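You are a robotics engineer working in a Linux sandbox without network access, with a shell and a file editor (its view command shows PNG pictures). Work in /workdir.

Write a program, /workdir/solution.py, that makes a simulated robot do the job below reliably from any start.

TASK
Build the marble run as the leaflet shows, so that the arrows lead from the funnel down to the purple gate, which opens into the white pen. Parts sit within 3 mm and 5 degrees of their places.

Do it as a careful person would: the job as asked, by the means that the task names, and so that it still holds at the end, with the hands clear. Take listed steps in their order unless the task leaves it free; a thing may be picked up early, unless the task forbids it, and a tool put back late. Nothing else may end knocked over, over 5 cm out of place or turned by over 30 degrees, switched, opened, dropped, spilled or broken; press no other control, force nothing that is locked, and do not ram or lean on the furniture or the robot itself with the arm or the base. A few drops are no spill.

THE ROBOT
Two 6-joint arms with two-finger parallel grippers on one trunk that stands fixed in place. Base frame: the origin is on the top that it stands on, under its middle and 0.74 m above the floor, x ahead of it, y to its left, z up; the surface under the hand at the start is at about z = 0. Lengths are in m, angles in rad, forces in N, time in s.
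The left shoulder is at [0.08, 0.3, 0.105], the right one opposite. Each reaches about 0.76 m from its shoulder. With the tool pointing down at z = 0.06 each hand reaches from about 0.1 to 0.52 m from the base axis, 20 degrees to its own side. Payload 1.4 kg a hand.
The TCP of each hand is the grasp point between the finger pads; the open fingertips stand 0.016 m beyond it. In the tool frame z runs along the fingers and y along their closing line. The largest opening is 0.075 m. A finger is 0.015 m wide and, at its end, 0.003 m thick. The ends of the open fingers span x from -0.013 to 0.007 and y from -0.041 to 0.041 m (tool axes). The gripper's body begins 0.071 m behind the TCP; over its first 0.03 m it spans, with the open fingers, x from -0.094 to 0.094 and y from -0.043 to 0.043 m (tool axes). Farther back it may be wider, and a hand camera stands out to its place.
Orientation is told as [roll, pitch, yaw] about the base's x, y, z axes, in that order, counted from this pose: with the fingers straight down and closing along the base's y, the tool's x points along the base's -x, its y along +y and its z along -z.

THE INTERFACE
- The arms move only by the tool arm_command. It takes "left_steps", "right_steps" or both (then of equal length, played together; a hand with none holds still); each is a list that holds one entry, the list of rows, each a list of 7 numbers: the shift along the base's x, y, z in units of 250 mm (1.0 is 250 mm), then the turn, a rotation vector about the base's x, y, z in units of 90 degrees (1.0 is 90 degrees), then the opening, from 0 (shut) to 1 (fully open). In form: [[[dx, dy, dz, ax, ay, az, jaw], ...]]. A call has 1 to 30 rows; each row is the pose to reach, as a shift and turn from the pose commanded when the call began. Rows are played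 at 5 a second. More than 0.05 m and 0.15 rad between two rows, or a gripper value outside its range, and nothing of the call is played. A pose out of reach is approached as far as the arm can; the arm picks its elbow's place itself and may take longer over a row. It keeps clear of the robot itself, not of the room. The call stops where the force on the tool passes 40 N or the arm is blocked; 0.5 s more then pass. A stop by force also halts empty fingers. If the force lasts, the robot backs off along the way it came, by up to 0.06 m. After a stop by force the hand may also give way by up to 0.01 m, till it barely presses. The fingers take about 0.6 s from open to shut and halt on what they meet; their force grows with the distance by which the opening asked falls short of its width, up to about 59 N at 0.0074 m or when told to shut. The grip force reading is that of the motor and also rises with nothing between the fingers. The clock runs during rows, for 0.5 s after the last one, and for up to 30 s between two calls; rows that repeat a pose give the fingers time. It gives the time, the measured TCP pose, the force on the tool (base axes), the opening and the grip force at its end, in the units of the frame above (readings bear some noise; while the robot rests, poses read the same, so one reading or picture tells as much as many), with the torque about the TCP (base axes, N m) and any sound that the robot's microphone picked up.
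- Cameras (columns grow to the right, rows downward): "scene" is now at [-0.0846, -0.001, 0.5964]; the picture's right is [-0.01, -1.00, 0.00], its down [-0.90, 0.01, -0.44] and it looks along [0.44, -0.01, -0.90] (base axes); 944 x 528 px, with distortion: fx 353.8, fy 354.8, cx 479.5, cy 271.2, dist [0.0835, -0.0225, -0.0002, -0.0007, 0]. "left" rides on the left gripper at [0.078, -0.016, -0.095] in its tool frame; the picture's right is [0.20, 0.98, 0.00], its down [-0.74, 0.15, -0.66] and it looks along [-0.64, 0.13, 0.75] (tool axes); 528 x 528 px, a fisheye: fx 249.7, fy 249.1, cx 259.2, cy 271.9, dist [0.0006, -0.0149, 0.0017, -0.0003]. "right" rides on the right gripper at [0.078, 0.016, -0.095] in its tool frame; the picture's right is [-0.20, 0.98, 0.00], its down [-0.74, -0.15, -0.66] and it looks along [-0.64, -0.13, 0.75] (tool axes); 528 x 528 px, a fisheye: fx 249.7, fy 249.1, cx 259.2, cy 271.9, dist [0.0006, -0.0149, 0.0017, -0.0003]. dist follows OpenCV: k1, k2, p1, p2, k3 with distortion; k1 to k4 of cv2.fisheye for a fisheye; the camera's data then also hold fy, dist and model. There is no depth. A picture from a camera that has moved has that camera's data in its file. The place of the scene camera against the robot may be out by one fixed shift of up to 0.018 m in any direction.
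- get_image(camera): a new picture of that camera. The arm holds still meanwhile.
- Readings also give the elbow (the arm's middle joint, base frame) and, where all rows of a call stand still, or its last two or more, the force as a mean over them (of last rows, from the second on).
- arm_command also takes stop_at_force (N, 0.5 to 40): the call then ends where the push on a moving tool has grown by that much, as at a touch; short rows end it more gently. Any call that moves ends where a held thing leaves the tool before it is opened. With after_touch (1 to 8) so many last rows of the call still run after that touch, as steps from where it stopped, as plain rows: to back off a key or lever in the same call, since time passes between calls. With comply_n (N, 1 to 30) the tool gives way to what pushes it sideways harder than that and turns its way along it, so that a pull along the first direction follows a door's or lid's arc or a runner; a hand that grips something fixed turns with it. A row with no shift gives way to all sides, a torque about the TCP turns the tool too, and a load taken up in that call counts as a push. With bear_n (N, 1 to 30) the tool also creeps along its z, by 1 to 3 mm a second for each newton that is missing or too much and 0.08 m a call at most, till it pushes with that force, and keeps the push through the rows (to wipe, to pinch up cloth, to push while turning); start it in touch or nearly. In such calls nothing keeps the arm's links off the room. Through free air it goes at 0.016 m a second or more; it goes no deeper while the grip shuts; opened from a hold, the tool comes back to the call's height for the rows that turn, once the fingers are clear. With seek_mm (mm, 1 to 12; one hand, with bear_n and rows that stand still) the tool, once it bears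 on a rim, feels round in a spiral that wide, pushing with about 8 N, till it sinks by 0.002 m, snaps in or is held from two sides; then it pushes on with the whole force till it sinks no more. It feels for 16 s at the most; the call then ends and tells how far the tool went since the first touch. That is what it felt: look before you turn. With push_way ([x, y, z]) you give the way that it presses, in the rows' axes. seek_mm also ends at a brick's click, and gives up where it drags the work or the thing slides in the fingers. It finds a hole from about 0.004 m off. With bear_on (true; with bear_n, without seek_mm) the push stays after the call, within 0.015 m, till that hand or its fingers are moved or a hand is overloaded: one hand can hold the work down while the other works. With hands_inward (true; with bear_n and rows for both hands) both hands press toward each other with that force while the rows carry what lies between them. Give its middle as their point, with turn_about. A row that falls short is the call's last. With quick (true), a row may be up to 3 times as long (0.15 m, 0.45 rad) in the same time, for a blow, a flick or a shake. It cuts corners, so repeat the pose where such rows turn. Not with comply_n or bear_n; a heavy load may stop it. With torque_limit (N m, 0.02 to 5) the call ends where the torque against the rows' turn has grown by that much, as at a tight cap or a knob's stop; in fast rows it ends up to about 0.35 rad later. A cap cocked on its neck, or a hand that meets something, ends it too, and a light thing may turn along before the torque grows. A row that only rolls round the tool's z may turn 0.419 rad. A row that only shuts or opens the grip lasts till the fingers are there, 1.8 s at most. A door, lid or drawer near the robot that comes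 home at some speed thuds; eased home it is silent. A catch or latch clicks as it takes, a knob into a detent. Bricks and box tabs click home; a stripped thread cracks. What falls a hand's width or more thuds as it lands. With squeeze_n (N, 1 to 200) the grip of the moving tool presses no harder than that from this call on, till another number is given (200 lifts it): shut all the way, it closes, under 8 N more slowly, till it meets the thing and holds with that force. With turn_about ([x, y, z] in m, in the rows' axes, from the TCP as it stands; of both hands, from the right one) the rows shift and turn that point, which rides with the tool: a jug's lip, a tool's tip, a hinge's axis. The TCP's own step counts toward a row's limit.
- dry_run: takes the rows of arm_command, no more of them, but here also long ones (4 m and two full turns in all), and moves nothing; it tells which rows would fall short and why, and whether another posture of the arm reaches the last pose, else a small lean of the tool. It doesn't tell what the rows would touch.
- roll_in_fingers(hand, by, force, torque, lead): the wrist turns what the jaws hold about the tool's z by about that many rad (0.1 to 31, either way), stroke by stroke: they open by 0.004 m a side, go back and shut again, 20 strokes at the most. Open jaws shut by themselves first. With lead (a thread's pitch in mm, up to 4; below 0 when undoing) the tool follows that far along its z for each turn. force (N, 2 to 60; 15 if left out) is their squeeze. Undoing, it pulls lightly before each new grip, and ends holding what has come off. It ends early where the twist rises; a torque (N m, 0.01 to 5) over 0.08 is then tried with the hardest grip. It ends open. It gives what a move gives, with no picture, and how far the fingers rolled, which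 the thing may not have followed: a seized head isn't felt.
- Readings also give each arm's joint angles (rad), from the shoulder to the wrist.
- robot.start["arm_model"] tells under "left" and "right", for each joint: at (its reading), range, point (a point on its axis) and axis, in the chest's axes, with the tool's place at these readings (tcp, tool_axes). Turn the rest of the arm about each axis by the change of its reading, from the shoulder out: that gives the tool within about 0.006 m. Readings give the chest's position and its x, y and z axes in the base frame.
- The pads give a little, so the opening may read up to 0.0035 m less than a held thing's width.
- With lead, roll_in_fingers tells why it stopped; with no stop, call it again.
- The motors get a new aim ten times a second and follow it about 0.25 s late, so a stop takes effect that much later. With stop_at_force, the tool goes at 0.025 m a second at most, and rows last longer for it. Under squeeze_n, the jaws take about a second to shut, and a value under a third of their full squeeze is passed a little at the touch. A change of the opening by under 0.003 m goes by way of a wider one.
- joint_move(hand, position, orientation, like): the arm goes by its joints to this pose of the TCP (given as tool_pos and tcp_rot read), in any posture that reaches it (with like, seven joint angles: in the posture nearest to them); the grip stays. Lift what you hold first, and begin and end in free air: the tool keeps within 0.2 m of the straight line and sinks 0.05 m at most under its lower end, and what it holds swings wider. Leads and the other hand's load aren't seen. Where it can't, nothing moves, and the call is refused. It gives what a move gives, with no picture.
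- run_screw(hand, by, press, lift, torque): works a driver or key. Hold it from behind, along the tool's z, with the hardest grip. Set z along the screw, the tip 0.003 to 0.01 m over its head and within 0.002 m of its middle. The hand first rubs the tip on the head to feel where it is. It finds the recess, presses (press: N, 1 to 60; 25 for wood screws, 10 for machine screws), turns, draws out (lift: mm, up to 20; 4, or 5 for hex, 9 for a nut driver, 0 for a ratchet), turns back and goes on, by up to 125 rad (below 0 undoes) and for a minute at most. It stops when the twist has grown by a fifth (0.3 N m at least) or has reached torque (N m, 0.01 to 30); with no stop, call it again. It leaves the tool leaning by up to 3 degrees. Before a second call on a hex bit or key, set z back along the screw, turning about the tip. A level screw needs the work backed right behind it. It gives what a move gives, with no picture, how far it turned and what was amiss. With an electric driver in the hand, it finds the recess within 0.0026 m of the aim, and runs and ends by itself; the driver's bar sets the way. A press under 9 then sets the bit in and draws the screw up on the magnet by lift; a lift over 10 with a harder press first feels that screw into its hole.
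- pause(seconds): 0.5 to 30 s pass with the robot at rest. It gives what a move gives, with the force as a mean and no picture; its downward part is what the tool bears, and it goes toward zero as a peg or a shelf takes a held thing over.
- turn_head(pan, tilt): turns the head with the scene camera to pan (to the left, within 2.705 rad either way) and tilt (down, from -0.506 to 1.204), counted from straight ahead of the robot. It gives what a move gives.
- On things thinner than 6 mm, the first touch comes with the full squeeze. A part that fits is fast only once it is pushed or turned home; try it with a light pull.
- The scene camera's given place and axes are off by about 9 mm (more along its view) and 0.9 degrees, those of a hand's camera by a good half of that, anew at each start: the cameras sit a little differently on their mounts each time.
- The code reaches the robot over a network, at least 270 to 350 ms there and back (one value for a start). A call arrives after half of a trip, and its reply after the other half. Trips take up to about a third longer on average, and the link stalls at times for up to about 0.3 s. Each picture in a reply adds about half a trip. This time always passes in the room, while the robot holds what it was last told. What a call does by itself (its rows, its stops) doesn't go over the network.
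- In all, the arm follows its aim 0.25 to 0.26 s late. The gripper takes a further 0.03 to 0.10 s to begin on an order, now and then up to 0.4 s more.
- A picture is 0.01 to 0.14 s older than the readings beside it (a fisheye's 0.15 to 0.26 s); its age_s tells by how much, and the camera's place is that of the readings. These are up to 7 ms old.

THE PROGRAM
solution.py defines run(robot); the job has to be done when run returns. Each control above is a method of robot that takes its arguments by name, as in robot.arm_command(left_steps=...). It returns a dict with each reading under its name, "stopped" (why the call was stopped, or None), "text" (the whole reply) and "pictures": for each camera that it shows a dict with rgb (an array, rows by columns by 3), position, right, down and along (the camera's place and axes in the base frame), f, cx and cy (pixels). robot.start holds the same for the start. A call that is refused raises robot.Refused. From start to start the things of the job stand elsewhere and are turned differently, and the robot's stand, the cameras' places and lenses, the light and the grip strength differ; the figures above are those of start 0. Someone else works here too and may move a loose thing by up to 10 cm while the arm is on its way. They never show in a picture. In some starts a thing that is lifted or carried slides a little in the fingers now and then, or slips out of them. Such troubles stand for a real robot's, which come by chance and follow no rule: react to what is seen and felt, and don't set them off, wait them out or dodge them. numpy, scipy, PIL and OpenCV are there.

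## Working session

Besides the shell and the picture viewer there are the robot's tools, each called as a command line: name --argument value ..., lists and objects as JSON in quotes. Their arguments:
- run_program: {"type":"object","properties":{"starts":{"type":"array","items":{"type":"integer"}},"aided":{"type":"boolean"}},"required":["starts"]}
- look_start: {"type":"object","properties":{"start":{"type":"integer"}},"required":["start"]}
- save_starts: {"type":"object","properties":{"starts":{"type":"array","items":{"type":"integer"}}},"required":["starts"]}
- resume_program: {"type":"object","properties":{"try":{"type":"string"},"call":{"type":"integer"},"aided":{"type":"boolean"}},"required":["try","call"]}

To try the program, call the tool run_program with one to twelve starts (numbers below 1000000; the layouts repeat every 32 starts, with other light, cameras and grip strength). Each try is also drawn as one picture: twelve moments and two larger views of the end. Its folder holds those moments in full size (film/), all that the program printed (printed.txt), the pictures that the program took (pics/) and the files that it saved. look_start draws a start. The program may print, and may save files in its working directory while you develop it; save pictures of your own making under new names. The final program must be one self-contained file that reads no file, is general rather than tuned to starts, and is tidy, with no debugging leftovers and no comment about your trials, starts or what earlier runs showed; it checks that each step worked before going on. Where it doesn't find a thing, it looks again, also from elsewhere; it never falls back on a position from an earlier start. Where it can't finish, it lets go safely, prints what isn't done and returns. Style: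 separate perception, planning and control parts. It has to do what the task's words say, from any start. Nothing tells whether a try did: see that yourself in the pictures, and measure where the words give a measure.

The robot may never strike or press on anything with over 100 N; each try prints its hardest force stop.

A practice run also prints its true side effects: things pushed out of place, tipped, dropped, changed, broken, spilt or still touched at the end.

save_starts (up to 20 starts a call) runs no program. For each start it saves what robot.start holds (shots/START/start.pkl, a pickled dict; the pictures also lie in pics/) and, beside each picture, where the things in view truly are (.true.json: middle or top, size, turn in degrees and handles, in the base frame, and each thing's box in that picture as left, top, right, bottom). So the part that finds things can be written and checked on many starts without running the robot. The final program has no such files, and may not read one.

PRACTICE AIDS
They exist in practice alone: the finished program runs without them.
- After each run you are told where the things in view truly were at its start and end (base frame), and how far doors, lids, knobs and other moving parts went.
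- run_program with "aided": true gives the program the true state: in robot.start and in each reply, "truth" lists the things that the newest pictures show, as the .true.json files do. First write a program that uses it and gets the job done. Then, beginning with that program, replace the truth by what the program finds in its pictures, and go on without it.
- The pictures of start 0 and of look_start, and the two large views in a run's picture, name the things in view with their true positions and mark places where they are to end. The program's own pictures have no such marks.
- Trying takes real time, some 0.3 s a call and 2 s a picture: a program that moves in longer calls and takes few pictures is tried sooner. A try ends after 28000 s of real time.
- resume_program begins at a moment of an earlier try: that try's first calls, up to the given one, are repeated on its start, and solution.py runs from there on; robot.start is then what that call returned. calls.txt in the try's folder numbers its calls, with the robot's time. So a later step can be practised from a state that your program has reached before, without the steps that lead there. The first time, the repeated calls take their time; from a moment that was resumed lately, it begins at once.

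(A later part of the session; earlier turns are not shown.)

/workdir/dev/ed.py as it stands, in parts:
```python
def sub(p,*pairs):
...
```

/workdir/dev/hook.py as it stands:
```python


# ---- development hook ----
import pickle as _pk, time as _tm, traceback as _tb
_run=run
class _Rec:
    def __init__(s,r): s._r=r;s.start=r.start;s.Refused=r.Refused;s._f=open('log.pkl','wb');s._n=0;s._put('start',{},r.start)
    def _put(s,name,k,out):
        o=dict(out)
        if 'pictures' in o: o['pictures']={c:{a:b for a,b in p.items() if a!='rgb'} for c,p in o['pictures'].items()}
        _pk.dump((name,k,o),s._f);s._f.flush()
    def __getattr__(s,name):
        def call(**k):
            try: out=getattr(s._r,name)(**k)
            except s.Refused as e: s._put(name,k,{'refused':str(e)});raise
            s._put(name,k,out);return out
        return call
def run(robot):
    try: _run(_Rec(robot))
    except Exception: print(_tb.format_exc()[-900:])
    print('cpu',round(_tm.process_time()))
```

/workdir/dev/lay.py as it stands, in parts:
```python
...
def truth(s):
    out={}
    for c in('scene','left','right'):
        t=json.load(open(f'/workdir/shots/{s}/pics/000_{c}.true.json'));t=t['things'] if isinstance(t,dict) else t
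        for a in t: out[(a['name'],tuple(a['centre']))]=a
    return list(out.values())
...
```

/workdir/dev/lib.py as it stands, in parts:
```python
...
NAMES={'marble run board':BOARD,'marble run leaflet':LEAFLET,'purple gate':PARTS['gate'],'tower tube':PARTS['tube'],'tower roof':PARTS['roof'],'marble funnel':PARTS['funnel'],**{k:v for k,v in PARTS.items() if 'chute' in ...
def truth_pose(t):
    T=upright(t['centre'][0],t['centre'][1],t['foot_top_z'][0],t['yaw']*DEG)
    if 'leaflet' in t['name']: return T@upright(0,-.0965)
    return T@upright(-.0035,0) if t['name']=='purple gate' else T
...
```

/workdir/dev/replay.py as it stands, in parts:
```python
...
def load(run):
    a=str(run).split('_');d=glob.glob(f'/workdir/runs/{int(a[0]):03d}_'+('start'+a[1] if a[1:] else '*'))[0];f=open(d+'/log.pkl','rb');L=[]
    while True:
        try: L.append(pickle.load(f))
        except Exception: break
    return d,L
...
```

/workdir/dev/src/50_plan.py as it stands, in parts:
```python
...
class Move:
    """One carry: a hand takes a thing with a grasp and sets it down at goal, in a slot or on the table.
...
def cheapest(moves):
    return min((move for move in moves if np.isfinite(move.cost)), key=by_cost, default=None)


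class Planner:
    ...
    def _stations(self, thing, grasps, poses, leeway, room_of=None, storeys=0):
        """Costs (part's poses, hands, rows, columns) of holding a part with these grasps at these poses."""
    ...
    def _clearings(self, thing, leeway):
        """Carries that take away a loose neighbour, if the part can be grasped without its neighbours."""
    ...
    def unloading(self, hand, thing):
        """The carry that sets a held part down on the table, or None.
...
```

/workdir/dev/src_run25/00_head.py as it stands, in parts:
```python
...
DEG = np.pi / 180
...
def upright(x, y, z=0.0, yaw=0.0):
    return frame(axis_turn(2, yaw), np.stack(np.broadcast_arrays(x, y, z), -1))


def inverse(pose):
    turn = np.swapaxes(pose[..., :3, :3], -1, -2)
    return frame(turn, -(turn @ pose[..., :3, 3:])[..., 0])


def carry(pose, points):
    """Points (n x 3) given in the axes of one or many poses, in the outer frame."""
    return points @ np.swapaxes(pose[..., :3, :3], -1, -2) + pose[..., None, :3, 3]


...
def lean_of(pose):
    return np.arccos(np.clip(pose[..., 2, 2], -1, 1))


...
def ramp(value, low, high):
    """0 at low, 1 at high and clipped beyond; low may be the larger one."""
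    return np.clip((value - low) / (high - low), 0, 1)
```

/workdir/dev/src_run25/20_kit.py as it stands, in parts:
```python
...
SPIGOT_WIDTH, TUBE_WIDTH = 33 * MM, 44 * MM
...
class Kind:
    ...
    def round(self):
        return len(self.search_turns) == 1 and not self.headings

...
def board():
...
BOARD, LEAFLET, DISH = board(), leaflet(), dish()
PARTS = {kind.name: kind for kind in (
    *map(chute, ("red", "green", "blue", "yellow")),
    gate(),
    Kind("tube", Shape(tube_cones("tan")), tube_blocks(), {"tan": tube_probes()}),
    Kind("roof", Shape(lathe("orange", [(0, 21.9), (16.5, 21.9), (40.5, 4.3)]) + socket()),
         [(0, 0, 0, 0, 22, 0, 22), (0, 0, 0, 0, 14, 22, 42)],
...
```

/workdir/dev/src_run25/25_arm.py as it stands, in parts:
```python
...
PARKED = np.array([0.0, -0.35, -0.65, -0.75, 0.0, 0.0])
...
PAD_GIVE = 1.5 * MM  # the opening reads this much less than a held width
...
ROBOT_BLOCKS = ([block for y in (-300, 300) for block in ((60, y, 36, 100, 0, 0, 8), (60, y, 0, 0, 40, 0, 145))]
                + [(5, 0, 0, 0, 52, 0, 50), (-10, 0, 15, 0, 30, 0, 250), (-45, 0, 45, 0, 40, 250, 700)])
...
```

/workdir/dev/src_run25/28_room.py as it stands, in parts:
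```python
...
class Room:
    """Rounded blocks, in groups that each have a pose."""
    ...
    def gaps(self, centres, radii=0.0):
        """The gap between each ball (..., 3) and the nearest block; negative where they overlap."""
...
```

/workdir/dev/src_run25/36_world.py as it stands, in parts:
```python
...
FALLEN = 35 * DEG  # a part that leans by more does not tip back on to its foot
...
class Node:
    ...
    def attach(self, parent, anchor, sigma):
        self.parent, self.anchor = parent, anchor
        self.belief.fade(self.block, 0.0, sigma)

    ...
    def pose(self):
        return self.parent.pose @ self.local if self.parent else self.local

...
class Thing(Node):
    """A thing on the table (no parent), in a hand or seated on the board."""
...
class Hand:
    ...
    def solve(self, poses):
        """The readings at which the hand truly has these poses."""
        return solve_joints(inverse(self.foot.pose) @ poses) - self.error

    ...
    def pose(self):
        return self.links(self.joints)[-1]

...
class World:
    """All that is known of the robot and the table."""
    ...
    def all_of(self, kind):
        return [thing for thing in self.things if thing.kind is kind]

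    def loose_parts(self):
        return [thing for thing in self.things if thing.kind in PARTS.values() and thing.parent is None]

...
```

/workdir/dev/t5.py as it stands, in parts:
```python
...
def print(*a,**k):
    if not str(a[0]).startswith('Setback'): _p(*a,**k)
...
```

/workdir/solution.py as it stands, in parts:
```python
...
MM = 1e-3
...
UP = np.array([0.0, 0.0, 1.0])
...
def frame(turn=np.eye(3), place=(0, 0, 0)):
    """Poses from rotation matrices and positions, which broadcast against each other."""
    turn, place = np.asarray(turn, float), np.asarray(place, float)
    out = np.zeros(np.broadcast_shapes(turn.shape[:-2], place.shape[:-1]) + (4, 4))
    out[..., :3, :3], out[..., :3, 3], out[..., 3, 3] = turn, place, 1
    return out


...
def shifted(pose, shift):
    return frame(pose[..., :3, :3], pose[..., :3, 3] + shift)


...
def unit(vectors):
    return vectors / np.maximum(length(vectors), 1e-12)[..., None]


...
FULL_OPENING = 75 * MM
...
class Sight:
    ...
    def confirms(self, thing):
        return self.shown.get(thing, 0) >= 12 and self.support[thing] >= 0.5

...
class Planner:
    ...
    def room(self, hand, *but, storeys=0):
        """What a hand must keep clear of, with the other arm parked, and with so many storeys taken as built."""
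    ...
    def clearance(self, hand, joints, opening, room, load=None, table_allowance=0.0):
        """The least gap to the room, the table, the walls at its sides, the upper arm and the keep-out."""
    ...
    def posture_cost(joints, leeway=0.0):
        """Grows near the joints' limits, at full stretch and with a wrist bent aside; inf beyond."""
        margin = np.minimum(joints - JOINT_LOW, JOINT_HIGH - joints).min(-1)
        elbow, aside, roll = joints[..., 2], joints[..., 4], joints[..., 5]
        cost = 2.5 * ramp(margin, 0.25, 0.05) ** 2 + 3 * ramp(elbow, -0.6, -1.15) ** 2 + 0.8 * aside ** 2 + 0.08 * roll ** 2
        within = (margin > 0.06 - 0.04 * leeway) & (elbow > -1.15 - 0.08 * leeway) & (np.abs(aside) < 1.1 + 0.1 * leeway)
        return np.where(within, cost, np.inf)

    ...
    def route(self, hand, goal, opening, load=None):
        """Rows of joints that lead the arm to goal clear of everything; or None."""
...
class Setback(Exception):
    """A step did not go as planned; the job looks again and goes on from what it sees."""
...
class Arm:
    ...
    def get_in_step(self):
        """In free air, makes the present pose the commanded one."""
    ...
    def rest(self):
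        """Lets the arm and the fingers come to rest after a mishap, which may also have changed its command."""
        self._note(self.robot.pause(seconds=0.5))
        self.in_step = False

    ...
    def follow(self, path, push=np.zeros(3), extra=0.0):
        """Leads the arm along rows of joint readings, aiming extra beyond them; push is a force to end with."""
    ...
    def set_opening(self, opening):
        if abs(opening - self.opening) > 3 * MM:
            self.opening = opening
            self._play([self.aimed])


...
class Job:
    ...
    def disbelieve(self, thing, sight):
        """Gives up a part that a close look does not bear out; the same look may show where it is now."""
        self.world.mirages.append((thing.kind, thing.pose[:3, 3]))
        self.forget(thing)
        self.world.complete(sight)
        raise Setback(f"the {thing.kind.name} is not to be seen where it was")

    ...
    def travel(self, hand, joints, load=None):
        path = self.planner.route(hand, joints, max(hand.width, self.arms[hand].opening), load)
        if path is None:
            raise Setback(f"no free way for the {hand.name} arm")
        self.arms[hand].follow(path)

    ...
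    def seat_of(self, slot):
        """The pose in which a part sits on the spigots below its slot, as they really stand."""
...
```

```bash
cd /workdir/dev; cat t_plan.py; cat src/20_kit.py
```

```text
from lib import *
RIGHT={0:-.62,1:-.4,2:-.68,3:-.84,4:-.4,5:-.68,6:-.78,7:-.72,8:-.7,9:-.5,10:-.54,11:-.97,12:-.79,13:-.62,14:-.68,15:-.55,16:-.91,17:-.82,18:-.56,19:-.8,20:-.39,21:-.58,22:-.8,23:-.78,24:-.72,25:-.9,26:-.9,27:-.75,28:-.61,29:-.81,30:-.67,31:-.62}
for s in map(int,[a for a in sys.argv[1:] if a[0]!='-']):
    st=pickle.load(open(f'/workdir/shots/{s}/start.pkl','rb'));w=World(st);w.table_y=(RIGHT[s],RIGHT[s]+1.33);t0=time.time()
    w.things=[Thing(w.belief,NAMES[t['name']],truth_pose(t),w.cameras['left']) for t in truth(s) if t['name'] in NAMES]
    if not w.all_of(LEAFLET): w.things.append(Thing(w.belief,LEAFLET,upright(.525,RIGHT[s]+.67,0,-np.pi/2),w.cameras['left']))
    if s==24: w.things.append(Thing(w.belief,PARTS['tube'],upright(.138,-.374),w.cameras['left']))
    if '-m' in sys.argv:
        rng=np.random.default_rng(s+int(os.environ.get('SEED',0)))
        for t in rng.permutation(w.loose_parts())[:4]:
            for _ in range(30):
                a=rng.uniform(0,6.3);P=shifted(t.pose,rng.uniform(.05,.1)*np.array([np.cos(a),np.sin(a),0]))
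                R=Room([(x.kind.blocks,x.pose) for x in w.things if x is not t]+[([b],np.eye(4)) for b in ROBOT_BLOCKS])
                if R.gaps(carry(P,t.kind.shape.points)).min()>.012 and P[0,3]>.03 and w.table_y[0]+.06<P[1,3]<w.table_y[1]-.06: t.anchor=P;break
    if s==11: min(w.all_of(PARTS['tube']),key=lambda t:length(t.pose[:2,3]-[.16,-.187])).anchor=upright(.141,-.277)
    p=Planner(w);log=[];rows=0
    for h in w.hands.values(): h.joints=PARKED.copy()
    for k,step in enumerate(DESIGN):
        slots=[Slot(PARTS[n],k,pegs) for n,pegs in step]
        if '-w' in sys.argv and k and m is None: break
        while slots:
            m=p.next_move(slots)
            if m is None and '-w' in sys.argv:
                for sl in slots:
                    for t in [t for t in w.all_of(sl.kind) if t.parent is None]:
                        g,G,take,leave=p._ends(t,sl,.8)
                        print(s,sl,'at',t.pose[:2,3],round(yaw_of(t.pose)/DEG),'goal',G[:3,3],round(yaw_of(G)/DEG),'table',w.table_y,'take',take.min((1,2)),'slot',leave.min((1,2)))
                print('  board',w.board.pose[:2,3],round(yaw_of(w.board.pose)/DEG),'leaflet',w.all_of(LEAFLET)[0].pose[:2,3],[(t.kind.name[:3],t.pose[:2,3].round(2).tolist()) for t in w.things if t.parent is None and t.kind in p.grasps])
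                break
            if m is None:
                log.append('FAIL:'+str(slots[0]));sl=slots.pop(0);c=[t for t in w.all_of(sl.kind) if t.parent is None]
                if c: c[0].attach(w.board,sl.on_board,np.zeros(6))
                continue
            h,t=m.hand,m.thing;hold=t.pose@m.grasp;tilt=np.arctan2(m.grasp[2,0],m.grasp[2,2])/DEG
            if m.goal is None:
                P=t.pose;h.width=m.width;t.attach(h,inverse(m.grasp),np.zeros(6));m.goal=p.unloading(h,t).goal;t.attach(None,P,np.zeros(6));log.append('clear')
            _,way=p.best_hold(h,t,hold[None],m.width,False);leave=m.goal@m.grasp;_,way2=p.best_hold(h,t,leave[None],m.width,m.slot is not None)
            r=p.route(h,h.solve(way.entry(hold)),way.opening(m.width));bad='!a' if r is None else '';r is None and pickle.dump((s,[(x.kind.name,x.pose) for x in w.things],h.name,h.joints,h.solve(way.entry(hold)),way.opening(m.width),w.table_y),open('/tmp/route.pkl','wb'));rows+=len(r) if r is not None else 0
            h.joints=h.solve(shifted(hold,way.lift(False)));t.attach(h,inverse(m.grasp),np.zeros(6))
            r=p.route(h,h.solve(shifted(leave,way2.lift(m.slot is not None))),m.width,t);bad+='!b' if r is None else '';rows+=len(r) if r is not None else 0
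            h.joints=h.solve(way2.entry(leave));bad+='' if way is way2 is WAYS[0] else 'w%d%d'%(WAYS.index(way),WAYS.index(way2));bad+='T' if abs(m.grasp[2,3]-PAD*m.grasp[2,2]-t.kind.grip_height)>.001 else ''
            if m.slot in slots: t.attach(w.board,m.slot.on_board,np.zeros(6));slots.remove(m.slot)
            else: t.attach(None,m.goal,np.zeros(6))
            if p.route(h,PARKED,way2.opening(m.width)) is None: bad+='!c'
            log.append(f"{t.kind.name[:2]}{h.name[0].upper()}{tilt:.0f}{'' if t.parent else '^' if m.slot else '>'}{'' if m.cost<4 else '(%.0f)'%m.cost}{bad}")
            if len(log)>40: slots=[]
    print(s,' '.join(log),rows,round(time.time()-t0),flush=True)
# ======================================================================================
# Models: the kit and the leaflet's design (sizes in mm)
# ======================================================================================

STOREY = 38 * MM
SPIGOT = 11 * MM
SPIGOT_WIDTH, TUBE_WIDTH = 33 * MM, 44 * MM
BOARD_TOP = 20 * MM
FIRST_FOOT = 21 * MM
PEGS = {"A": (-77.5, 58.45), "B": (57.5, 58.45), "C": (-10.0, -58.45)}
LEAFLET_LEAN = 27 * DEG

# The leaflet's steps, one storey each. A chute's arrow runs from its first peg to its second;
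# the gate's spout points along the board's x, into the pen.
DESIGN = (
    (("gate", "C"), ("tube", "A"), ("tube", "B")),
    (("blue chute", "BC"), ("tube", "A")),
    (("green chute", "AB"), ("tube", "C")),
    (("yellow chute", "CA"), ("tube", "B")),
    (("red chute", "BC"), ("tube", "A")),
    (("roof", "A"), ("roof", "C"), ("funnel", "B")),
)


@dataclass(eq=False)
class Kind:
    """A sort of thing, with its origin in the middle of its foot."""
    name: str
    shape: Shape
    blocks: list           # room taken: x, y, half length, half width, corner radius, z0, z1
    probes: dict           # colour: points that show it from any side
    search_turns: np.ndarray = field(default_factory=lambda: np.zeros(1))
    headings: tuple = ()   # turns that only a detail (arrow, spout) tells apart
    sockets: tuple = (0,)  # their places along x
    grip_width: float = TUBE_WIDTH
    grip_height: float = 24 * MM
    top_grip_width: float = SPIGOT_WIDTH
    top_grip_floor: float = 39.3 * MM  # how far down the fingertips go in a grasp at the very top
    fallen_leans: tuple = (90 * DEG, 180 * DEG)

    @property
    def colour(self):
        return COLOURS[self.shape.colours[0]]

    @property
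    def core(self):
        """Points well inside it."""
        return MM * np.array([(x + u * (half_x + 0.6 * radius), y + v * (half_y + 0.6 * radius), (z0 + z1) / 2)
                              for x, y, half_x, half_y, radius, z0, z1 in self.blocks
                              for u, v in ((0, 0), (-1, 0), (1, 0), (0, -1), (0, 1))])

    @property
    def round(self):
        return len(self.search_turns) == 1 and not self.headings

    def resting(self, turn):
        """Its pose when it touches the table at a turn, with its middle over the origin."""
        x, y, _ = turn @ [0, 0, self.shape.middle[2]]
        return frame(turn, (-x, -y, -(self.shape.points @ turn[2]).min()))

    @property
    def falls(self):
        """The poses in which it may come to lie after a fall."""
        turns = np.arange(18) * 20 * DEG if len(self.sockets) == 1 else (0, np.pi)
        return [self.resting(axis_turn(2, turn) @ axis_turn(0, lean)) for lean in self.fallen_leans
                for turn in (turns if lean < 179 * DEG else turns[:1])]


def circle(radius, z, x=0.0, y=0.0):
    return [(x + radius * np.cos(angle), y + radius * np.sin(angle), z) for angle in np.arange(8) * np.pi / 4]


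def socket(x=0.0):
    return lathe("hole", [(-0.02, 17), (0.1, 17)], x)


def tube_cones(colour, x=0.0):
    return (lathe(colour, [(0, 21.9), (37, 21.9), (37, 16.4), (46.7, 16.4), (48.8, 14.8)], x)
            + lathe("hole", [(48.7, 11.4), (48.82, 11.4)], x) + socket(x))


def tube_blocks(x=0.0):
    return [(x, 0, 0, 0, 22, 0, 37), (x, 0, 0, 0, 16.5, 37, 49)]


def tube_probes(x=0.0):
    return circle(18, 3, x) + circle(18, 35, x)


def arrow(colour, place):
    """Two thin hulls; place maps (along, across, lift) to the chute's axes."""
    shaft, head = [(-22, -2.7), (-22, 2.7), (4, -2.7), (4, 2.7)], [(4, -7), (4, 7), (22, 0)]
    return [(colour, MM * np.array([place(u, v, lift) for u, v in corners for lift in (0, 0.1)]))
            for corners in (shaft, head)]


def chute(colour):
    ink = "black" if colour == "yellow" else "white"
    hulls = [box(colour, (-52, 52), ys, zs)
             for ys, zs in (((-13.9, -10), (6, 28.6)), ((10, 13.9), (6, 28.6)), ((-10, 10), (6.1, 18)))]
    hulls += arrow(ink, lambda u, v, lift: (u, v, 18 + lift))
    hulls += arrow(ink, lambda u, v, lift: (u, 13.9 + lift, 16.7 + v))
    hulls += arrow(ink, lambda u, v, lift: (u, -13.9 - lift, 16.7 + v))
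    channel = [(x, y, 26) for x in (-35, -12, 12, 35) for y in (-11, 11)]
    return Kind(colour + " chute", Shape(tube_cones(colour, -67.5) + tube_cones(colour, 67.5), hulls),
                tube_blocks(-67.5) + tube_blocks(67.5) + [(0, 0, 50, 14, 0, 6, 29)],
                {colour: tube_probes(-67.5) + tube_probes(67.5) + channel},
                np.arange(36) * 5 * DEG, (0, np.pi), (-67.5 * MM, 67.5 * MM), 28 * MM, 20 * MM)


def gate():
    spout = [(x, y, z) for y in (-8.4, 8.4) for x, z in ((29, 12.5), (29, 14.5), (18, 14), (18, 17))]
    return Kind("gate", Shape(tube_cones("purple"), [("purple", MM * np.array(spout))]),
                tube_blocks() + [(24, 0, 5, 8.5, 0, 12, 34)], {"purple": tube_probes()},
                headings=tuple(np.arange(36) * 10 * DEG), grip_height=27 * MM)


def board():
    cones = [cone for x in (-95, 95) for y in (-77, 77) for cone in lathe("brown", [(0, 20), (18, 20), (20, 18.5)], x, y)]
    cones += [cone for x, y in PEGS.values() for cone in lathe("tan", [(20, 16), (30, 16), (32, 15.4)], x, y)]
    hulls = [("brown", np.r_[box("", (-x, x), (-y, y), (0, 18))[1], box("", (-u, u), (-v, v), (20,))[1]])
             for x, y, u, v in ((115, 77, 113.5, 77), (95, 97, 95, 95.5))]
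    hulls += [box("white", xs, ys, (20, 29.6)) for xs, ys in (
        ((16, 101), (-89.9, -86.4)), ((16, 101), (-30.8, -27.3)), ((16, 19.5), (-89.9, -27.3)), ((97.5, 101), (-89.9, -27.3)))]
    rim = ([(x, y, 20) for x in np.linspace(-90, 90, 6) for y in (-92, 88)]
           + [(x, y, 20) for x in (-108, 108) for y in np.linspace(-70, 70, 5)])
    return Kind("board", Shape(cones, hulls),
                [(0, 0, 95, 77, 20, 0, 20), (58.5, -58.5, 42.5, 31.5, 0, 20, 30)]
                + [(x, y, 0, 0, 16.5, 20, 32) for x, y in PEGS.values()],
                {"brown": rim, "tan": [point for x, y in PEGS.values() for point in circle(10, 32, x, y)]},
                np.arange(90) * 4 * DEG)


def leaflet():
    """The sheet faces its own -y; it is known by the brown boards drawn on it."""
    def on_sheet(u, v):
        return u, v * np.sin(LEAFLET_LEAN), v * np.cos(LEAFLET_LEAN)

    corners = [on_sheet(u, v) for u in (-210, 210) for v in (0, 303)] + [(u, 190, 0) for u in (-210, 210)]
    drawn = [(-186, 188), (-150, 203), (-132, 200), (-108, 176), (-52, 185), (-30, 170), (30, 180), (52, 167),
             (104, 175), (132, 165), (188, 172), (-188, 30), (-130, 38), (-106, 30), (-52, 38), (-18, 32),
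             (58, 50), (94, 30), (94, 60), (140, 80), (186, 70), (186, 108), (120, 28)]
    steps = [(0, on_sheet(0, v)[1] + 20, 210, 20, 0, 0, on_sheet(0, v + 38)[2]) for v in range(0, 300, 38)]
    return Kind("leaflet", Shape([], [("white", MM * np.array(corners))]), steps,
                {"brown": [on_sheet(*point) for point in drawn]}, np.arange(-130, -49, 2) * DEG)


def dish():
    corners = [point for x in (-23, 23) for y in (-23, 23) for z in (0, 22) for point in circle(12, z, x, y)]
    return Kind("dish", Shape([], [("brown", MM * np.array(corners))]), [(0, 0, 25, 25, 12, 0, 23)],
                {"brown": [(x, y, 20) for x in (-27, 0, 27) for y in (-27, 0, 27) if x or y]}, np.arange(9) * 10 * DEG)


FULL_OPENING = 75 * MM
BOARD, LEAFLET, DISH = board(), leaflet(), dish()
PARTS = {kind.name: kind for kind in (
    *map(chute, ("red", "green", "blue", "yellow")),
    gate(),
    Kind("tube", Shape(tube_cones("tan")), tube_blocks(), {"tan": tube_probes()}),
    Kind("roof", Shape(lathe("orange", [(0, 21.9), (16.5, 21.9), (40.5, 4.3)]) + socket()),
         [(0, 0, 0, 0, 22, 0, 22), (0, 0, 0, 0, 14, 22, 42)],
         {"orange": circle(18, 3) + circle(18, 15) + circle(3, 35)}, grip_height=15 * MM,
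         top_grip_width=TUBE_WIDTH, top_grip_floor=9 * MM, fallen_leans=(90 * DEG, 126 * DEG)),
    Kind("funnel", Shape(lathe("cream", [(0, 21.9), (19.5, 21.9), (31.8, 29.3), (42, 29.3)])
                         + lathe("hole", [(41.9, 25.8), (42.02, 25.8)]) + socket()),
         [(0, 0, 0, 0, 22, 0, 20), (0, 0, 0, 0, 29.5, 20, 42)], {},
         grip_width=59 * MM, grip_height=35 * MM, top_grip_width=59 * MM, top_grip_floor=33 * MM,
         fallen_leans=(77 * DEG, 180 * DEG)),
)}

EXPECTED = Counter([BOARD, LEAFLET] + [PARTS[name] for name in PARTS for step in DESIGN for used, _ in step if used == name] + [DISH])


@dataclass(eq=False)
class Slot:
    """The place of one part in the design; part is what has been seated there."""
    kind: Kind
    storey: int
    pegs: str
    part: object = None

    @property
    def on_board(self):
        ends = MM * np.array([PEGS[peg] for peg in self.pegs])
        run = ends[-1] - ends[0]
        return upright(*ends.mean(0), FIRST_FOOT + self.storey * STOREY, np.arctan2(run[1], run[0]))

    def __str__(self):
        return f"{self.kind.name} on {'-'.join(self.pegs)} in storey {self.storey + 1}"


def design_slots():
    return [Slot(PARTS[name], storey, pegs) for storey, step in enumerate(DESIGN) for name, pegs in step]
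```

```bash
cd /workdir/dev; cat src/25_arm.py src/28_room.py; cat exp_drop.py; cat lib.py | head -60
```

```text
# ======================================================================================
# Models: the arms
# ======================================================================================
# The hand's axes have z up the wrist, y along the closing line and x away from the camera.
# Joints are counted from the pose with the upper arm upright and the fingers down.

ARM_FOOT = {hand: np.array([0.06, 0.3 * SIDE[hand], 0.105]) for hand in HANDS}
LINKS = ((2, (0.02, 0, 0)), (1, (0, 0, 0.264)), (1, (0.245, 0, 0.06)), (1, (0, 0, -0.074)),
         (0, (0, 0, 0)), (2, (-0.044, 0, -0.1663)))  # axis of the joint, then the link beyond it
JOINT_LOW = np.array([-2.58, -1.535, -1.536, -3.106, -1.535, -2.059])
JOINT_HIGH = np.array([2.58, 2.059, 1.483, -0.036, 1.535, 2.059])
STIFFNESS = np.array([80.0, 80.0, 80.0, 10.0, 10.0, 10.0])       # N m per rad
FRICTION_LAG = np.array([3.6, 10.5, 4.3, 3.8, 3.6, 4.0]) * 1e-3  # a joint stops this short of its aim
BACKLASH = np.array([2.2, 0.4, 0.3, 0.2, 0.75, 0.9]) * 1e-3
PARKED = np.array([0.0, -0.35, -0.65, -0.75, 0.0, 0.0])


def tool_pose(readings, hand):
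    return frame(Rotation.from_euler("xyz", readings[hand + "_tcp_rot"]).as_matrix(), readings[hand + "_tool_pos"])


def link_poses(joints):
    """Poses (..., 7, 4, 4) of the six joints and the hand, from the arm's foot."""
    turn, place = np.broadcast_to(np.eye(3), joints.shape[:-1] + (3, 3)), np.zeros(joints.shape[:-1] + (3,))
    poses = []
    for (axis, link), angle in zip(LINKS, np.moveaxis(joints, -1, 0)):
        turn = turn @ axis_turn(axis, angle)
        poses.append(frame(turn, place))
        place = place + turn @ link
    return np.stack(poses + [frame(turn, place)], -3)


def solve_joints(pose):
    """The joints that give hand poses, from the arm's foot; nan where these are out of reach."""
    (_, (offset, _, _)), (_, (_, _, upper)), (_, (run, _, rise)), (_, (_, _, drop)), _, (_, tool) = LINKS
    wrist = pose[..., :3, 3] - pose[..., :3, :3] @ tool
    swing = np.arctan2(wrist[..., 1], wrist[..., 0])
    turn = axis_turn(2, -swing) @ pose[..., :3, :3]
    pitch = np.arctan2(turn[..., 0, 2], turn[..., 2, 2])
    out = np.hypot(wrist[..., 0], wrist[..., 1]) - offset - drop * np.sin(pitch)
    up = wrist[..., 2] - drop * np.cos(pitch)
    fore = np.hypot(run, rise)
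    with np.errstate(invalid="ignore"):
        bend = np.arccos((out * out + up * up - upper * upper - fore * fore) / (2 * upper * fore))
    shoulder = np.arctan2(out, up) - np.arctan2(fore * np.sin(bend), upper + fore * np.cos(bend))
    elbow = bend - np.arctan2(run, rise)
    return np.stack([swing, shoulder, elbow, pitch - shoulder - elbow, -np.arcsin(np.clip(turn[..., 1, 2], -1, 1)),
                     np.arctan2(turn[..., 1, 0], turn[..., 1, 1])], -1)


def joint_twists(poses):
    """Twists (6 x 6; the origin's velocity, then the turn) that the joints give to the hand."""
    axes = np.array([pose[:3, axis] for pose, (axis, _) in zip(poses, LINKS)])
    return np.r_[np.cross(poses[:6, :3, 3], axes).T, axes.T]


def finger_shape(side):
    knee = [(27.4, 0, 13.8), (27.4, 2.5, 13.8), (-6.8, 0, 13.8), (-6.8, 7.1, 13.8)]
    tip = [(x, y, -13.8) for x in (-6.3, 5.8) for y in (0, 2.5)]
    root = [(31.1, 0, 20), (44.2, 0, 56), (44.2, 14, 56)] + [(-6.8, y, z) for y in (0, 22.5) for z in (51.4, 56)]
    return Shape([], [("black", MM * np.array(knee + end) * [1, side, 1]) for end in (tip, root)])


PAD = 4 * MM  # the middle of the pads lies this far beyond the TCP
PAD_GIVE = 1.5 * MM  # the opening reads this much less than a held width
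FINGERS = {side: finger_shape(side) for side in (1, -1)}
GRIPPER_BODY = Shape(lathe("black", [(90, 32), (200, 32)], 44), [box("black", (-12, 80), (-62, 62), (50, 92))])

# Balls (x, y, z, radius; mm) that cover a finger, from its inner face, and the rest of the hand.
FINGER_BALLS = MM * np.array([(-4, 2, -13, 3), (4, 2, -13, 3), (-3, 3, -2, 4), (12, 3, -2, 4), (-2, 4, 14, 5), (26, 4, 14, 5),
                              (0, 8, 32, 8), (41, 7, 33, 8), (3, 12, 55, 13), (30, 12, 55, 13), (58, 12, 53, 13), (84, 13, 59, 13)])
HAND_BALLS = MM * np.array([(x, y, 88, 21) for x in (8, 42, 76) for y in (-28, 0, 28)]
                           + [(44, 0, 125, 36), (44, 0, 166, 40), (-5, 0, 135, 18), (-45, 0, 120, 20)])
CAMERA_BALL = MM * np.array([0, 0, -12, 25])  # in the camera's axes
NOMINAL_CAMERA_BALL = MM * np.array([-86, 0, 104, 40])  # in the hand's, wide enough for either side
ARM_BALLS = (  # joint, place in its axes, radius
    (3, (0.062, 0, -0.074), 0.043), (3, (0.015, 0, -0.01), 0.045), (2, (0.17, 0, 0.055), 0.04),
    (2, (0.09, 0, 0.045), 0.055), (2, (0, 0, 0), 0.06), (1, (0, 0, 0.18), 0.041), (1, (0, 0, 0.115), 0.033))
UPPER_ARM_RADIUS = 0.04


def finger_balls(opening):
    return np.concatenate([(FINGER_BALLS + [0, opening / 2, 0, 0]) * [1, side, 1, 1] for side in (1, -1)])


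# What stands on the table of the robot itself, as blocks in the base frame: feet and camera mast.
ROBOT_BLOCKS = ([block for y in (-300, 300) for block in ((60, y, 36, 100, 0, 0, 8), (60, y, 0, 0, 40, 0, 145))]
                + [(5, 0, 0, 0, 52, 0, 50), (-10, 0, 15, 0, 30, 0, 250), (-45, 0, 45, 0, 40, 250, 700)])


def keep_out(side):
    """Blocks around the arms' feet that the robot keeps a hand out of, going by its readings."""
    return ([(60, y, 36, 104, 5, 0, 55) for y in (-300, 300)]
            + [(60, 300 * side, 0, 0, 72, 84, 126), (82, -300 * side, 0, 0, 55, 84, 126)])


# ======================================================================================
# Models: the room that things take
# ======================================================================================

class Room:
    """Rounded blocks, in groups that each have a pose."""
    HORIZON = 60 * MM  # wider gaps are not told apart

    def __init__(self, groups=()):
        self.groups = []
        for blocks, pose in groups:
            self.add(blocks, pose)

    def add(self, blocks, pose=np.eye(4)):
        blocks = MM * np.array(blocks, float)
        x, y, half_x, half_y, radius, z0, z1 = blocks.T
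        low = (x - half_x - radius).min(), (y - half_y - radius).min(), z0.min()
        high = (x + half_x + radius).max(), (y + half_y + radius).max(), z1.max()
        corners = carry(pose, np.array(list(itertools.product(*zip(low, high)))))
        self.groups.append((blocks, inverse(pose), corners.min(0), corners.max(0)))

    def gaps(self, centres, radii=0.0):
        """The gap between each ball (..., 3) and the nearest block; negative where they overlap."""
        points, radii = centres.reshape(-1, 3), np.broadcast_to(radii, centres.shape[:-1]).ravel()
        gaps = np.full(len(points), self.HORIZON)
        reach = radii + self.HORIZON
        for blocks, view, low, high in self.groups:
            near = np.flatnonzero((points[:, 1] + reach > low[1]) & (points[:, 1] - reach < high[1]))
            near = near[((points[near] + reach[near, None] > low) & (points[near] - reach[near, None] < high)).all(1)]
            x, y, z = carry(view, points[near]).T
            for middle_x, middle_y, half_x, half_y, radius, z0, z1 in blocks if len(near) else ():
                out_x, out_y = np.abs(x - middle_x) - half_x, np.abs(y - middle_y) - half_y
                level = outside(out_x, out_y) - radius
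                gaps[near] = np.minimum(gaps[near], outside(level, np.maximum(z0 - z, z - z1)) - radii[near])
        return gaps.reshape(centres.shape[:-1])

    def holds(self, kind, pose):
        """Whether a thing at that pose would lie well inside what is here already."""
        return self.gaps(carry(pose, kind.core)).min() < 0


def outside(first, second):
    """Signed distance from a corner, given the signed distances from its two faces."""
    return np.hypot(np.maximum(first, 0), np.maximum(second, 0)) + np.minimum(np.maximum(first, second), 0)



def run(robot):
    import pickle
    robot=_Rec(robot)
    job=Job(robot);job.unfold();w=job.world
    job.survey();rng=np.random.default_rng(1)
    for h in job.arms: job.calibrate(h);job.park(h)
    things=[t for t in w.things if t.kind in PARTS.values()];spots=[]
    for n,t in enumerate(things):
        try:
            t.heading_known=True
            m=job.planner._relayed(t,None)
            if not np.isfinite(m.cost) or m.cost>8: continue
            h,arm=m.hand,job.arms[m.hand];job.take(m)
            z=rng.uniform(.1,.22);P=h.pose;to=m.goal[:3,3]*[1,1,0];home=t.pose[:3,3]*[1,1,0]
            tilted=SPIN and True
            for _ in range(200):
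                R=Rotation.from_rotvec(unit(rng.normal(size=3)*[1,1,0])*rng.uniform(.9,1.7)*tilted).as_matrix()
                A=frame(R@P[:3,:3],P[:3,3]*[1,1,0]+[0,0,z]);q=h.solve(A)
                if np.isfinite(job.planner.posture_cost(q,1)) and job.planner.clearance(h,q,.075,job.planner.room(h,t),t)>.02: break
                z=max(z-.003,.1)
            job.travel(h,q,t)
            v=np.array([SIDE[h.name]*-.0,0,0]);d=np.cross(UP,unit((P[:3,3]-ARM_FOOT[h.name])*[1,1,0]))*.035*(0 if SPIN else 1)
            arm.straight(shifted(h.pose,-2.5*d))
            rows=[[*(d*(k+1)/.25).tolist(),0,0,0,0 if k<2 else 1] for k in range(5)]
            o=robot.arm_command(**{h.name+'_steps':[rows]});arm._note(o);arm.opening=.075;arm.aimed=shifted(arm.aimed,5*d)
            o=robot.pause(seconds=2);arm._note(o)
            job.forget(t);job.park(h)
            robot.turn_head(pan=0,tilt=1.0);o=robot.get_image(camera='scene')
            for x in o['truth']:
                if x['name'].split()[-1]==t.kind.name.split()[-1] and (len(t.kind.name.split())==1 or x['name']==t.kind.name) and length(np.array(x['centre'])-home)<.2:
                    print(t.kind.name,'h',round(z,2),'lean',round(float(np.arccos(R[2,2])/DEG)),'->',x['tilt'],(np.array(x['centre'])-home).round(3).tolist())
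            w.things.append(Thing(w.belief,Kind('x',t.kind.shape,[(0,0,0,0,70,0,45)],{}),upright(*home[:2],-0.0),w.cameras['scene'])) if 0 else 0
        except Setback as e:
            print('setback',e);job.withdraw()
    for h in job.arms:
        for x in robot.get_image(camera='scene')['truth']:
            if x['tilt']>10 and (x['centre'][1]>0)==(h.name=='left') and 'leaflet' not in x['name']:
                job.look_at(h,np.array(x['centre']),0.09)
        job.park(h)
SPIN=True
import sys,json,pickle,time,glob,os;sys.path.insert(0,'/workdir/dev')
os.environ.setdefault('OPENBLAS_NUM_THREADS','1')
for _f in sorted(glob.glob('/workdir/dev/src/*.py')): exec(compile(open(_f).read(),_f,'exec'))
np.set_printoptions(precision=2,suppress=True,linewidth=170)
from lay import truth
NAMES={'marble run board':BOARD,'marble run leaflet':LEAFLET,'purple gate':PARTS['gate'],'tower tube':PARTS['tube'],'tower roof':PARTS['roof'],'marble funnel':PARTS['funnel'],**{k:v for k,v in PARTS.items() if 'chute' in k}}
def truth_pose(t):
    T=upright(t['centre'][0],t['centre'][1],t['foot_top_z'][0],t['yaw']*DEG)
    if 'leaflet' in t['name']: return T@upright(0,-.0965)
    return T@upright(-.0035,0) if t['name']=='purple gate' else T
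def draw(world,sight,scale=2,things=None):
    pic=sight.picture;bodies=world.bodies(sight.camera);B=outline(pic,bodies,range(len(bodies)-pic.fisheye));X=B.seen_from([b[1] for b in bodies]);px=pic.project(X)
    im=cv2.resize(np.clip(pic.rgb[...,::-1]*170,0,255).astype(np.uint8),None,fx=scale,fy=scale,interpolation=cv2.INTER_CUBIC)
    if len(B):
      off,q=find_edges(pic,B,px,np.full(len(B),3.))
      for p,o,w in zip(px,off,q): cv2.circle(im,tuple(((p+.5)*scale*16-8).astype(int).tolist()),int(5*scale),(0,255,0) if w>.25 and abs(o)<1.5 else (255,0,255),-1,cv2.LINE_AA,4)
    return np.ascontiguousarray(im[::-1,::-1]) if pic.fisheye else im
```

```bash
cd /workdir/dev; cat ed.py; python3 - <<'E'
from ed import sub
sub('50',
'''    def _removal(self, thing, leeway):
        """The best way to pick a part up that is only to be set down upright on a free place."""
        grasps = self.grasps[thing.kind]
        take = self._stations(thing, grasps, thing.pose[None], leeway)[0] + grasps.costs[:, None] / 2
''','''    def _pickups(self, thing, poses, leeway):
        """Costs of taking a part at these poses to stand it on the table; a hold from the side won't right it."""
        grasps = self.grasps[thing.kind]
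        slant = lean_of(grasps.poses)
        awkward = ramp(slant, 45 * DEG, 70 * DEG) + self.STILL_FALLEN_COST * np.digitize(slant, (75 * DEG, 145 * DEG))
        fallen = (lean_of(poses) > FALLEN)[:, None, None, None]
        return self._stations(thing, grasps, poses, leeway) + grasps.costs[:, None] / 2 + fallen * awkward

    def _removal(self, thing, leeway):
        """The best way to pick a part up that is only to be set down upright on a free place."""
        grasps, take = self.grasps[thing.kind], self._pickups(thing, thing.pose[None], leeway)[0]
''',
'''    SHUT_IN_COST''','''    STILL_FALLEN_COST = 9.0  # of a carry after which a part still lies
    SHUT_IN_COST''',
'''            if np.isfinite(costs).any():
                return Move(hand, thing, grasp, width, goals.reshape(-1, 4, 4)[costs.argmin()], None, costs.min())
''','''            if np.isfinite(costs).any():
                best = np.argsort(costs, None)[:min(30, np.isfinite(costs).sum())]
                goals, costs = goals.reshape(-1, 4, 4)[best], costs.ravel()[best]
                if lean_of(goals[0]) > FALLEN:
                    costs = costs + np.minimum(self._pickups(thing, goals, 0.0).min((1, 2, 3)), 50)
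                return Move(hand, thing, grasp, width, goals[costs.argmin()], None, costs.min())
''')
E
cat > t_fall.py <<'E'
from lib import *
RIGHT={0:-.62,1:-.4,2:-.68,3:-.84,4:-.4,5:-.68,6:-.78,7:-.72,8:-.7,9:-.5,10:-.54,11:-.97,12:-.79,13:-.62,14:-.68,15:-.55,16:-.91,17:-.82,18:-.56,19:-.8,20:-.39,21:-.58,22:-.8,23:-.78,24:-.72,25:-.9,26:-.9,27:-.75,28:-.61,29:-.81,30:-.67,31:-.62}
names=[a for a in sys.argv[1:] if not a.isdigit()];N=int(sys.argv[1])
for name in names:
  kind=PARTS[name]
  for lean in kind.fallen_leans:
    out=[]
    for n in range(N):
        rng=np.random.default_rng(n);s=int(rng.choice([x for x in range(32) if x!=24]))
        st=pickle.load(open(f'/workdir/shots/{s}/start.pkl','rb'));w=World(st);w.table_y=(RIGHT[s],RIGHT[s]+1.33)
        w.things=[Thing(w.belief,NAMES[t['name']],truth_pose(t),w.cameras['left']) for t in truth(s) if t['name'] in NAMES]
        if not w.all_of(LEAFLET): w.things.append(Thing(w.belief,LEAFLET,upright(.525,RIGHT[s]+.67,0,-np.pi/2),w.cameras['left']))
        for h in w.hands.values(): h.joints=PARKED.copy()
        t=w.all_of(kind)[0];F=[f for f in kind.falls if abs(lean_of(f)-lean)<.05]
        if n==0 or 1:
            for x in rng.permutation([x for x in w.loose_parts() if x is not t])[:rng.integers(0,10)]: w.things.remove(x)
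        R=Room([(x.kind.blocks,x.pose) for x in w.things if x is not t]+[([b],np.eye(4)) for b in ROBOT_BLOCKS])
        while True:
            u=rng.uniform();c=u*t.pose[:2,3]+(1-u)*w.board.pose[:2,3]+rng.normal(0,.05,2)
            P=upright(*c,0,rng.uniform(0,6.3))@F[rng.integers(len(F))]
            if R.gaps(carry(P,kind.shape.points)).min()>.004 and c[0]>.05: break
        t.anchor=P
        if n==0: p=Planner(w);G=p.grasps
        p.world=w;p.failures=[];p.outlooks={};log=''
        for k in range(5):
            m=cheapest([p._removal(t,0.)]) or cheapest([p._removal(t,p.LEEWAY)])
            if m is None: log+='NOTAKE%s'%c.round(2)+('c' if cheapest(p._clearings(t,.8)) else '');break
            h=m.hand;P=t.pose;h.width=m.width-PAD_GIVE;t.attach(h,inverse(m.grasp),np.zeros(6));h.joints=h.solve(P@m.grasp);u=p.unloading(h,t);h.joints=PARKED.copy()
            if u is None: log+='NOPUT';break
            L=lean_of(u.goal)/DEG;log+='%.0f%s(%.0f)>%.0f '%(lean_of(m.grasp)/DEG,'T' if m.width==SPIGOT_WIDTH else '',m.cost,L)
            t.attach(None,u.goal,np.zeros(6))
            if not t.fallen: break
            if 100<L<170: log+='?';break
        out.append(log.strip())
    print(name,round(lean/DEG),' | '.join(out),flush=True)
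E
(python3 t_fall.py 12 tube gate "red chute" > /tmp/f1.txt 2>&1 &) ; time python3 t_fall.py 12 roof funnel; sleep 20; cat /tmp/f1.txt
```

```text
def sub(p,*pairs):
    p='/workdir/dev/src/'+[f for f in __import__('os').listdir('/workdir/dev/src') if f.startswith(p)][0];s=open(p).read()
    for a,b in zip(pairs[::2],pairs[1::2]):
        if isinstance(a,tuple):
            i=s.index(a[0]);j=s.index(a[1],i) if a[1] else len(s);s=s[:i]+b+s[j:]
        else:
            assert a in s,a
            s=s.replace(a,b)
    open(p,'w').write(s)
roof 90 60(12)>25 | 70(7)>25 | 50(3)>25 | 50(3)>25 | 70(5)>25 | 120(16)>90 70(3)>25 | 70(8)>25 | 60(2)>25 | 70(7)>90 60(2)>25 | 70(5)>90 50(2)>25 | NOTAKE[ 0.37 -0.05]c | 70(6)>25
roof 126 100(20)>90 60(2)>25 | 120(18)>90 70(3)>25 | 100(15)>90 60(2)>25 | 100(15)>90 60(2)>25 | 110(15)>90 70(3)>25 | 140(24)>90 60(2)>25 | 120(16)>90 60(2)>25 | 100(14)>90 60(2)>25 | 90(21)>90 60(2)>25 | 110(15)>90 50(2)>25 | 150(40)>135 ? | 110(18)>90 60(2)>25
funnel 77 70(4)>25 | 90(21)>90 60(2)>25 | 70(5)>25 | 50(2)>25 | 70(3)>25 | 50(1)>0 | 70(2)>25 | 60(2)>25 | 50(1)>0 | 40(2)>0 | 70(2)>25 | 60(2)>25
funnel 180 140(23)>135 ? | 140(23)>135 ? | 140(23)>135 ? | 140(23)>135 ? | 140(23)>135 ? | 140(23)>135 ? | 140(24)>135 ? | 140(23)>135 ? | 140(24)>135 ? | 140(23)>135 ? | 140(23)>135 ? | 140(23)>135 ?
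tube 90 70(6)>25 | 60(7)>25 | 60(5)>25 | 60(4)>25 | 60(4)>25 | 70T(8)>25 | 70(3)>25 | 50(3)>25 | 50(4)>25 | 70(4)>25 | 70(5)>25 | 60(4)>25
tube 180 140(21)>90 70(3)>25 | 140(23)>135 ? | 140(20)>90 70(3)>25 | 140(21)>90 60(3)>25 | 140(22)>135 ? | 140(22)>135 ? | 140(20)>90 50(3)>25 | 140(21)>135 ? | 140(22)>135 ? | 140(21)>135 ? | 140(20)>90 50(2)>25 | 140(21)>90 50(3)>25
gate 90 90T(22)>90 50T(5)>0 | 70T(8)>25 | 50T(6)>0 | 50T(7)>0 | 70T(6)>25 | 70T(6)>25 | 80T(18)>25 | 50T(9)>0 | 70T(12)>25 | 70T(6)>25 | 70T(7)>25 | 50T(5)>0
gate 180 NOTAKE[ 0.14 -0.3 ] | 140(29)>135 ? | 170(32)>135 ? | 160(37)>135 ? | 140(22)>90 70(3)>25 | 160(30)>135 ? | 140(25)>90 60(3)>25 | 160(31)>135 ? | 140(24)>135 ? | 140(22)>135 ? | 140(24)>90 60(2)>25 | 140(21)>135 ?
red chute 90 50T(6)>0 | 60T(5)>0 | 90T(18)>90 60T(5)>0 | 50T(6)>0 | 70T(6)>25 | 50T(11)>0 | 50T(6)>0 | 70T(8)>25 | 50T(5)>0 | 70T(7)>25 | 90T(16)>90 50T(5)>0 | 90T(16)>90 50T(5)>0
red chute 180 140(21)>135 ? | 140(22)>135 ? | 140(22)>135 ? | 140(23)>135 ? | 140(21)>135 ? | 180(32)>135 ? | 170(30)>135 ? | 140(26)>135 ? | 140(23)>135 ? | 140(22)>135 ? | 140(21)>135 ? | 140(22)>135 ?
real	1m26.343s
user	1m23.949s
sys	0m1.792s
```

```bash
cd /workdir/dev; python3 - <<'E'
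from ed import sub
sub('50','np.array([0, 25, 90, 135])','np.array([0, 25, 90, 112, 135])')
sub('70','MAX_SETBACKS = 12','MAX_DETOURS = 5  # carries in a row that fill no slot\nMAX_SETBACKS = 30',
'''        self.built = False
''','''        self.built = False
        self.detours = 0
''',
'''        if not sight.confirms(thing):
            self.disbelieve(thing, sight)

    def unload''','''        if not sight.confirms(thing):
            self.disbelieve(thing, sight)
        self.detours += 1
        if self.detours > MAX_DETOURS:
            raise Setback("the parts are only being moved about")

    def unload''',
'''        slot.part = thing
''','''        slot.part, self.detours = thing, 0
''')
E
cat > exp_slip.py <<'E'

_bring=Job.bring
_dropped=[]
def _bring2(self,move):
    hand,thing,arm=move.hand,move.thing,self.arms[move.hand]
    rng=np.random.default_rng(int(abs(self.robot.start['left_tool_pos'][2])*1e4)*100+int(sum(s.part is not None for s in self.slots)))
    word=thing.kind.name.split()[-1]
    if move.slot and word not in _dropped and rng.uniform()<{'tube':.3,'chute':.4,'roof':.6}.get(word,.8):
        _dropped.append(word)
        goal=self.seat_of(move.slot);q=hand.solve(shifted(move.goal@inverse(thing.local),34*MM*UP))
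        path=self.planner.route(hand,q,hand.width,thing) if np.isfinite(q).all() else None
        if path is not None: arm.follow(path[:1+int(len(path)*rng.uniform(.1,.6))])
        P=hand.pose
        if rng.uniform()<.8:
            for _ in range(200):
                R=Rotation.from_rotvec(unit(rng.normal(size=3)*[1,1,0])*rng.uniform(.9,1.7)).as_matrix()
                A=frame(R@P[:3,:3],P[:3,3]*[1,1,0]+[0,0,rng.uniform(.1,.16)]);q=hand.solve(A)
                if np.isfinite(self.planner.posture_cost(q,1)) and self.planner.clearance(hand,q,.075,self.planner.room(hand,thing),thing)>.02 and lean_of(A)<1.3:
                    self.travel(hand,q,thing);break
        arm.set_opening(FULL_OPENING);arm.rest();arm.get_in_step();arm.set_opening(0.0)
        raise Setback(f'test drop of the {thing.kind.name} at {hand.pose[:3,3].round(2)} lean {lean_of(thing.pose)/DEG:.0f}')
    return _bring(self,move)
Job.bring=_bring2
E
cat src/*.py exp_slip.py hook.py > ../solution.py; rm -rf src_run26; cp -r src src_run26; python3 t_fall.py 6 tube funnel "red chute"
```

```text
tube 90 70(6)>25 | 60(7)>25 | 60(5)>25 | 60(4)>25 | 60(4)>25 | 70T(8)>25
tube 180 140(21)>90 70(3)>25 | 140(23)>112 ? | 140(20)>90 70(3)>25 | 140(21)>90 60(3)>25 | 140(22)>112 ? | 140(22)>112 ?
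funnel 77 70(4)>25 | 90(21)>90 60(2)>25 | 70(5)>25 | 50(2)>25 | 70(3)>25 | 50(1)>0
funnel 180 140(23)>112 ? | 140(23)>112 ? | 140(23)>112 ? | 140(23)>112 ? | 140(23)>112 ? | 140(23)>112 ?
red chute 90 50T(6)>0 | 60T(5)>0 | 90T(18)>90 60T(5)>0 | 50T(6)>0 | 70T(6)>25 | 50T(11)>0
red chute 180 140(21)>135 ? | 140(22)>135 ? | 140(22)>135 ? | 140(23)>135 ? | 140(21)>135 ? | 180(32)>135 ?
```

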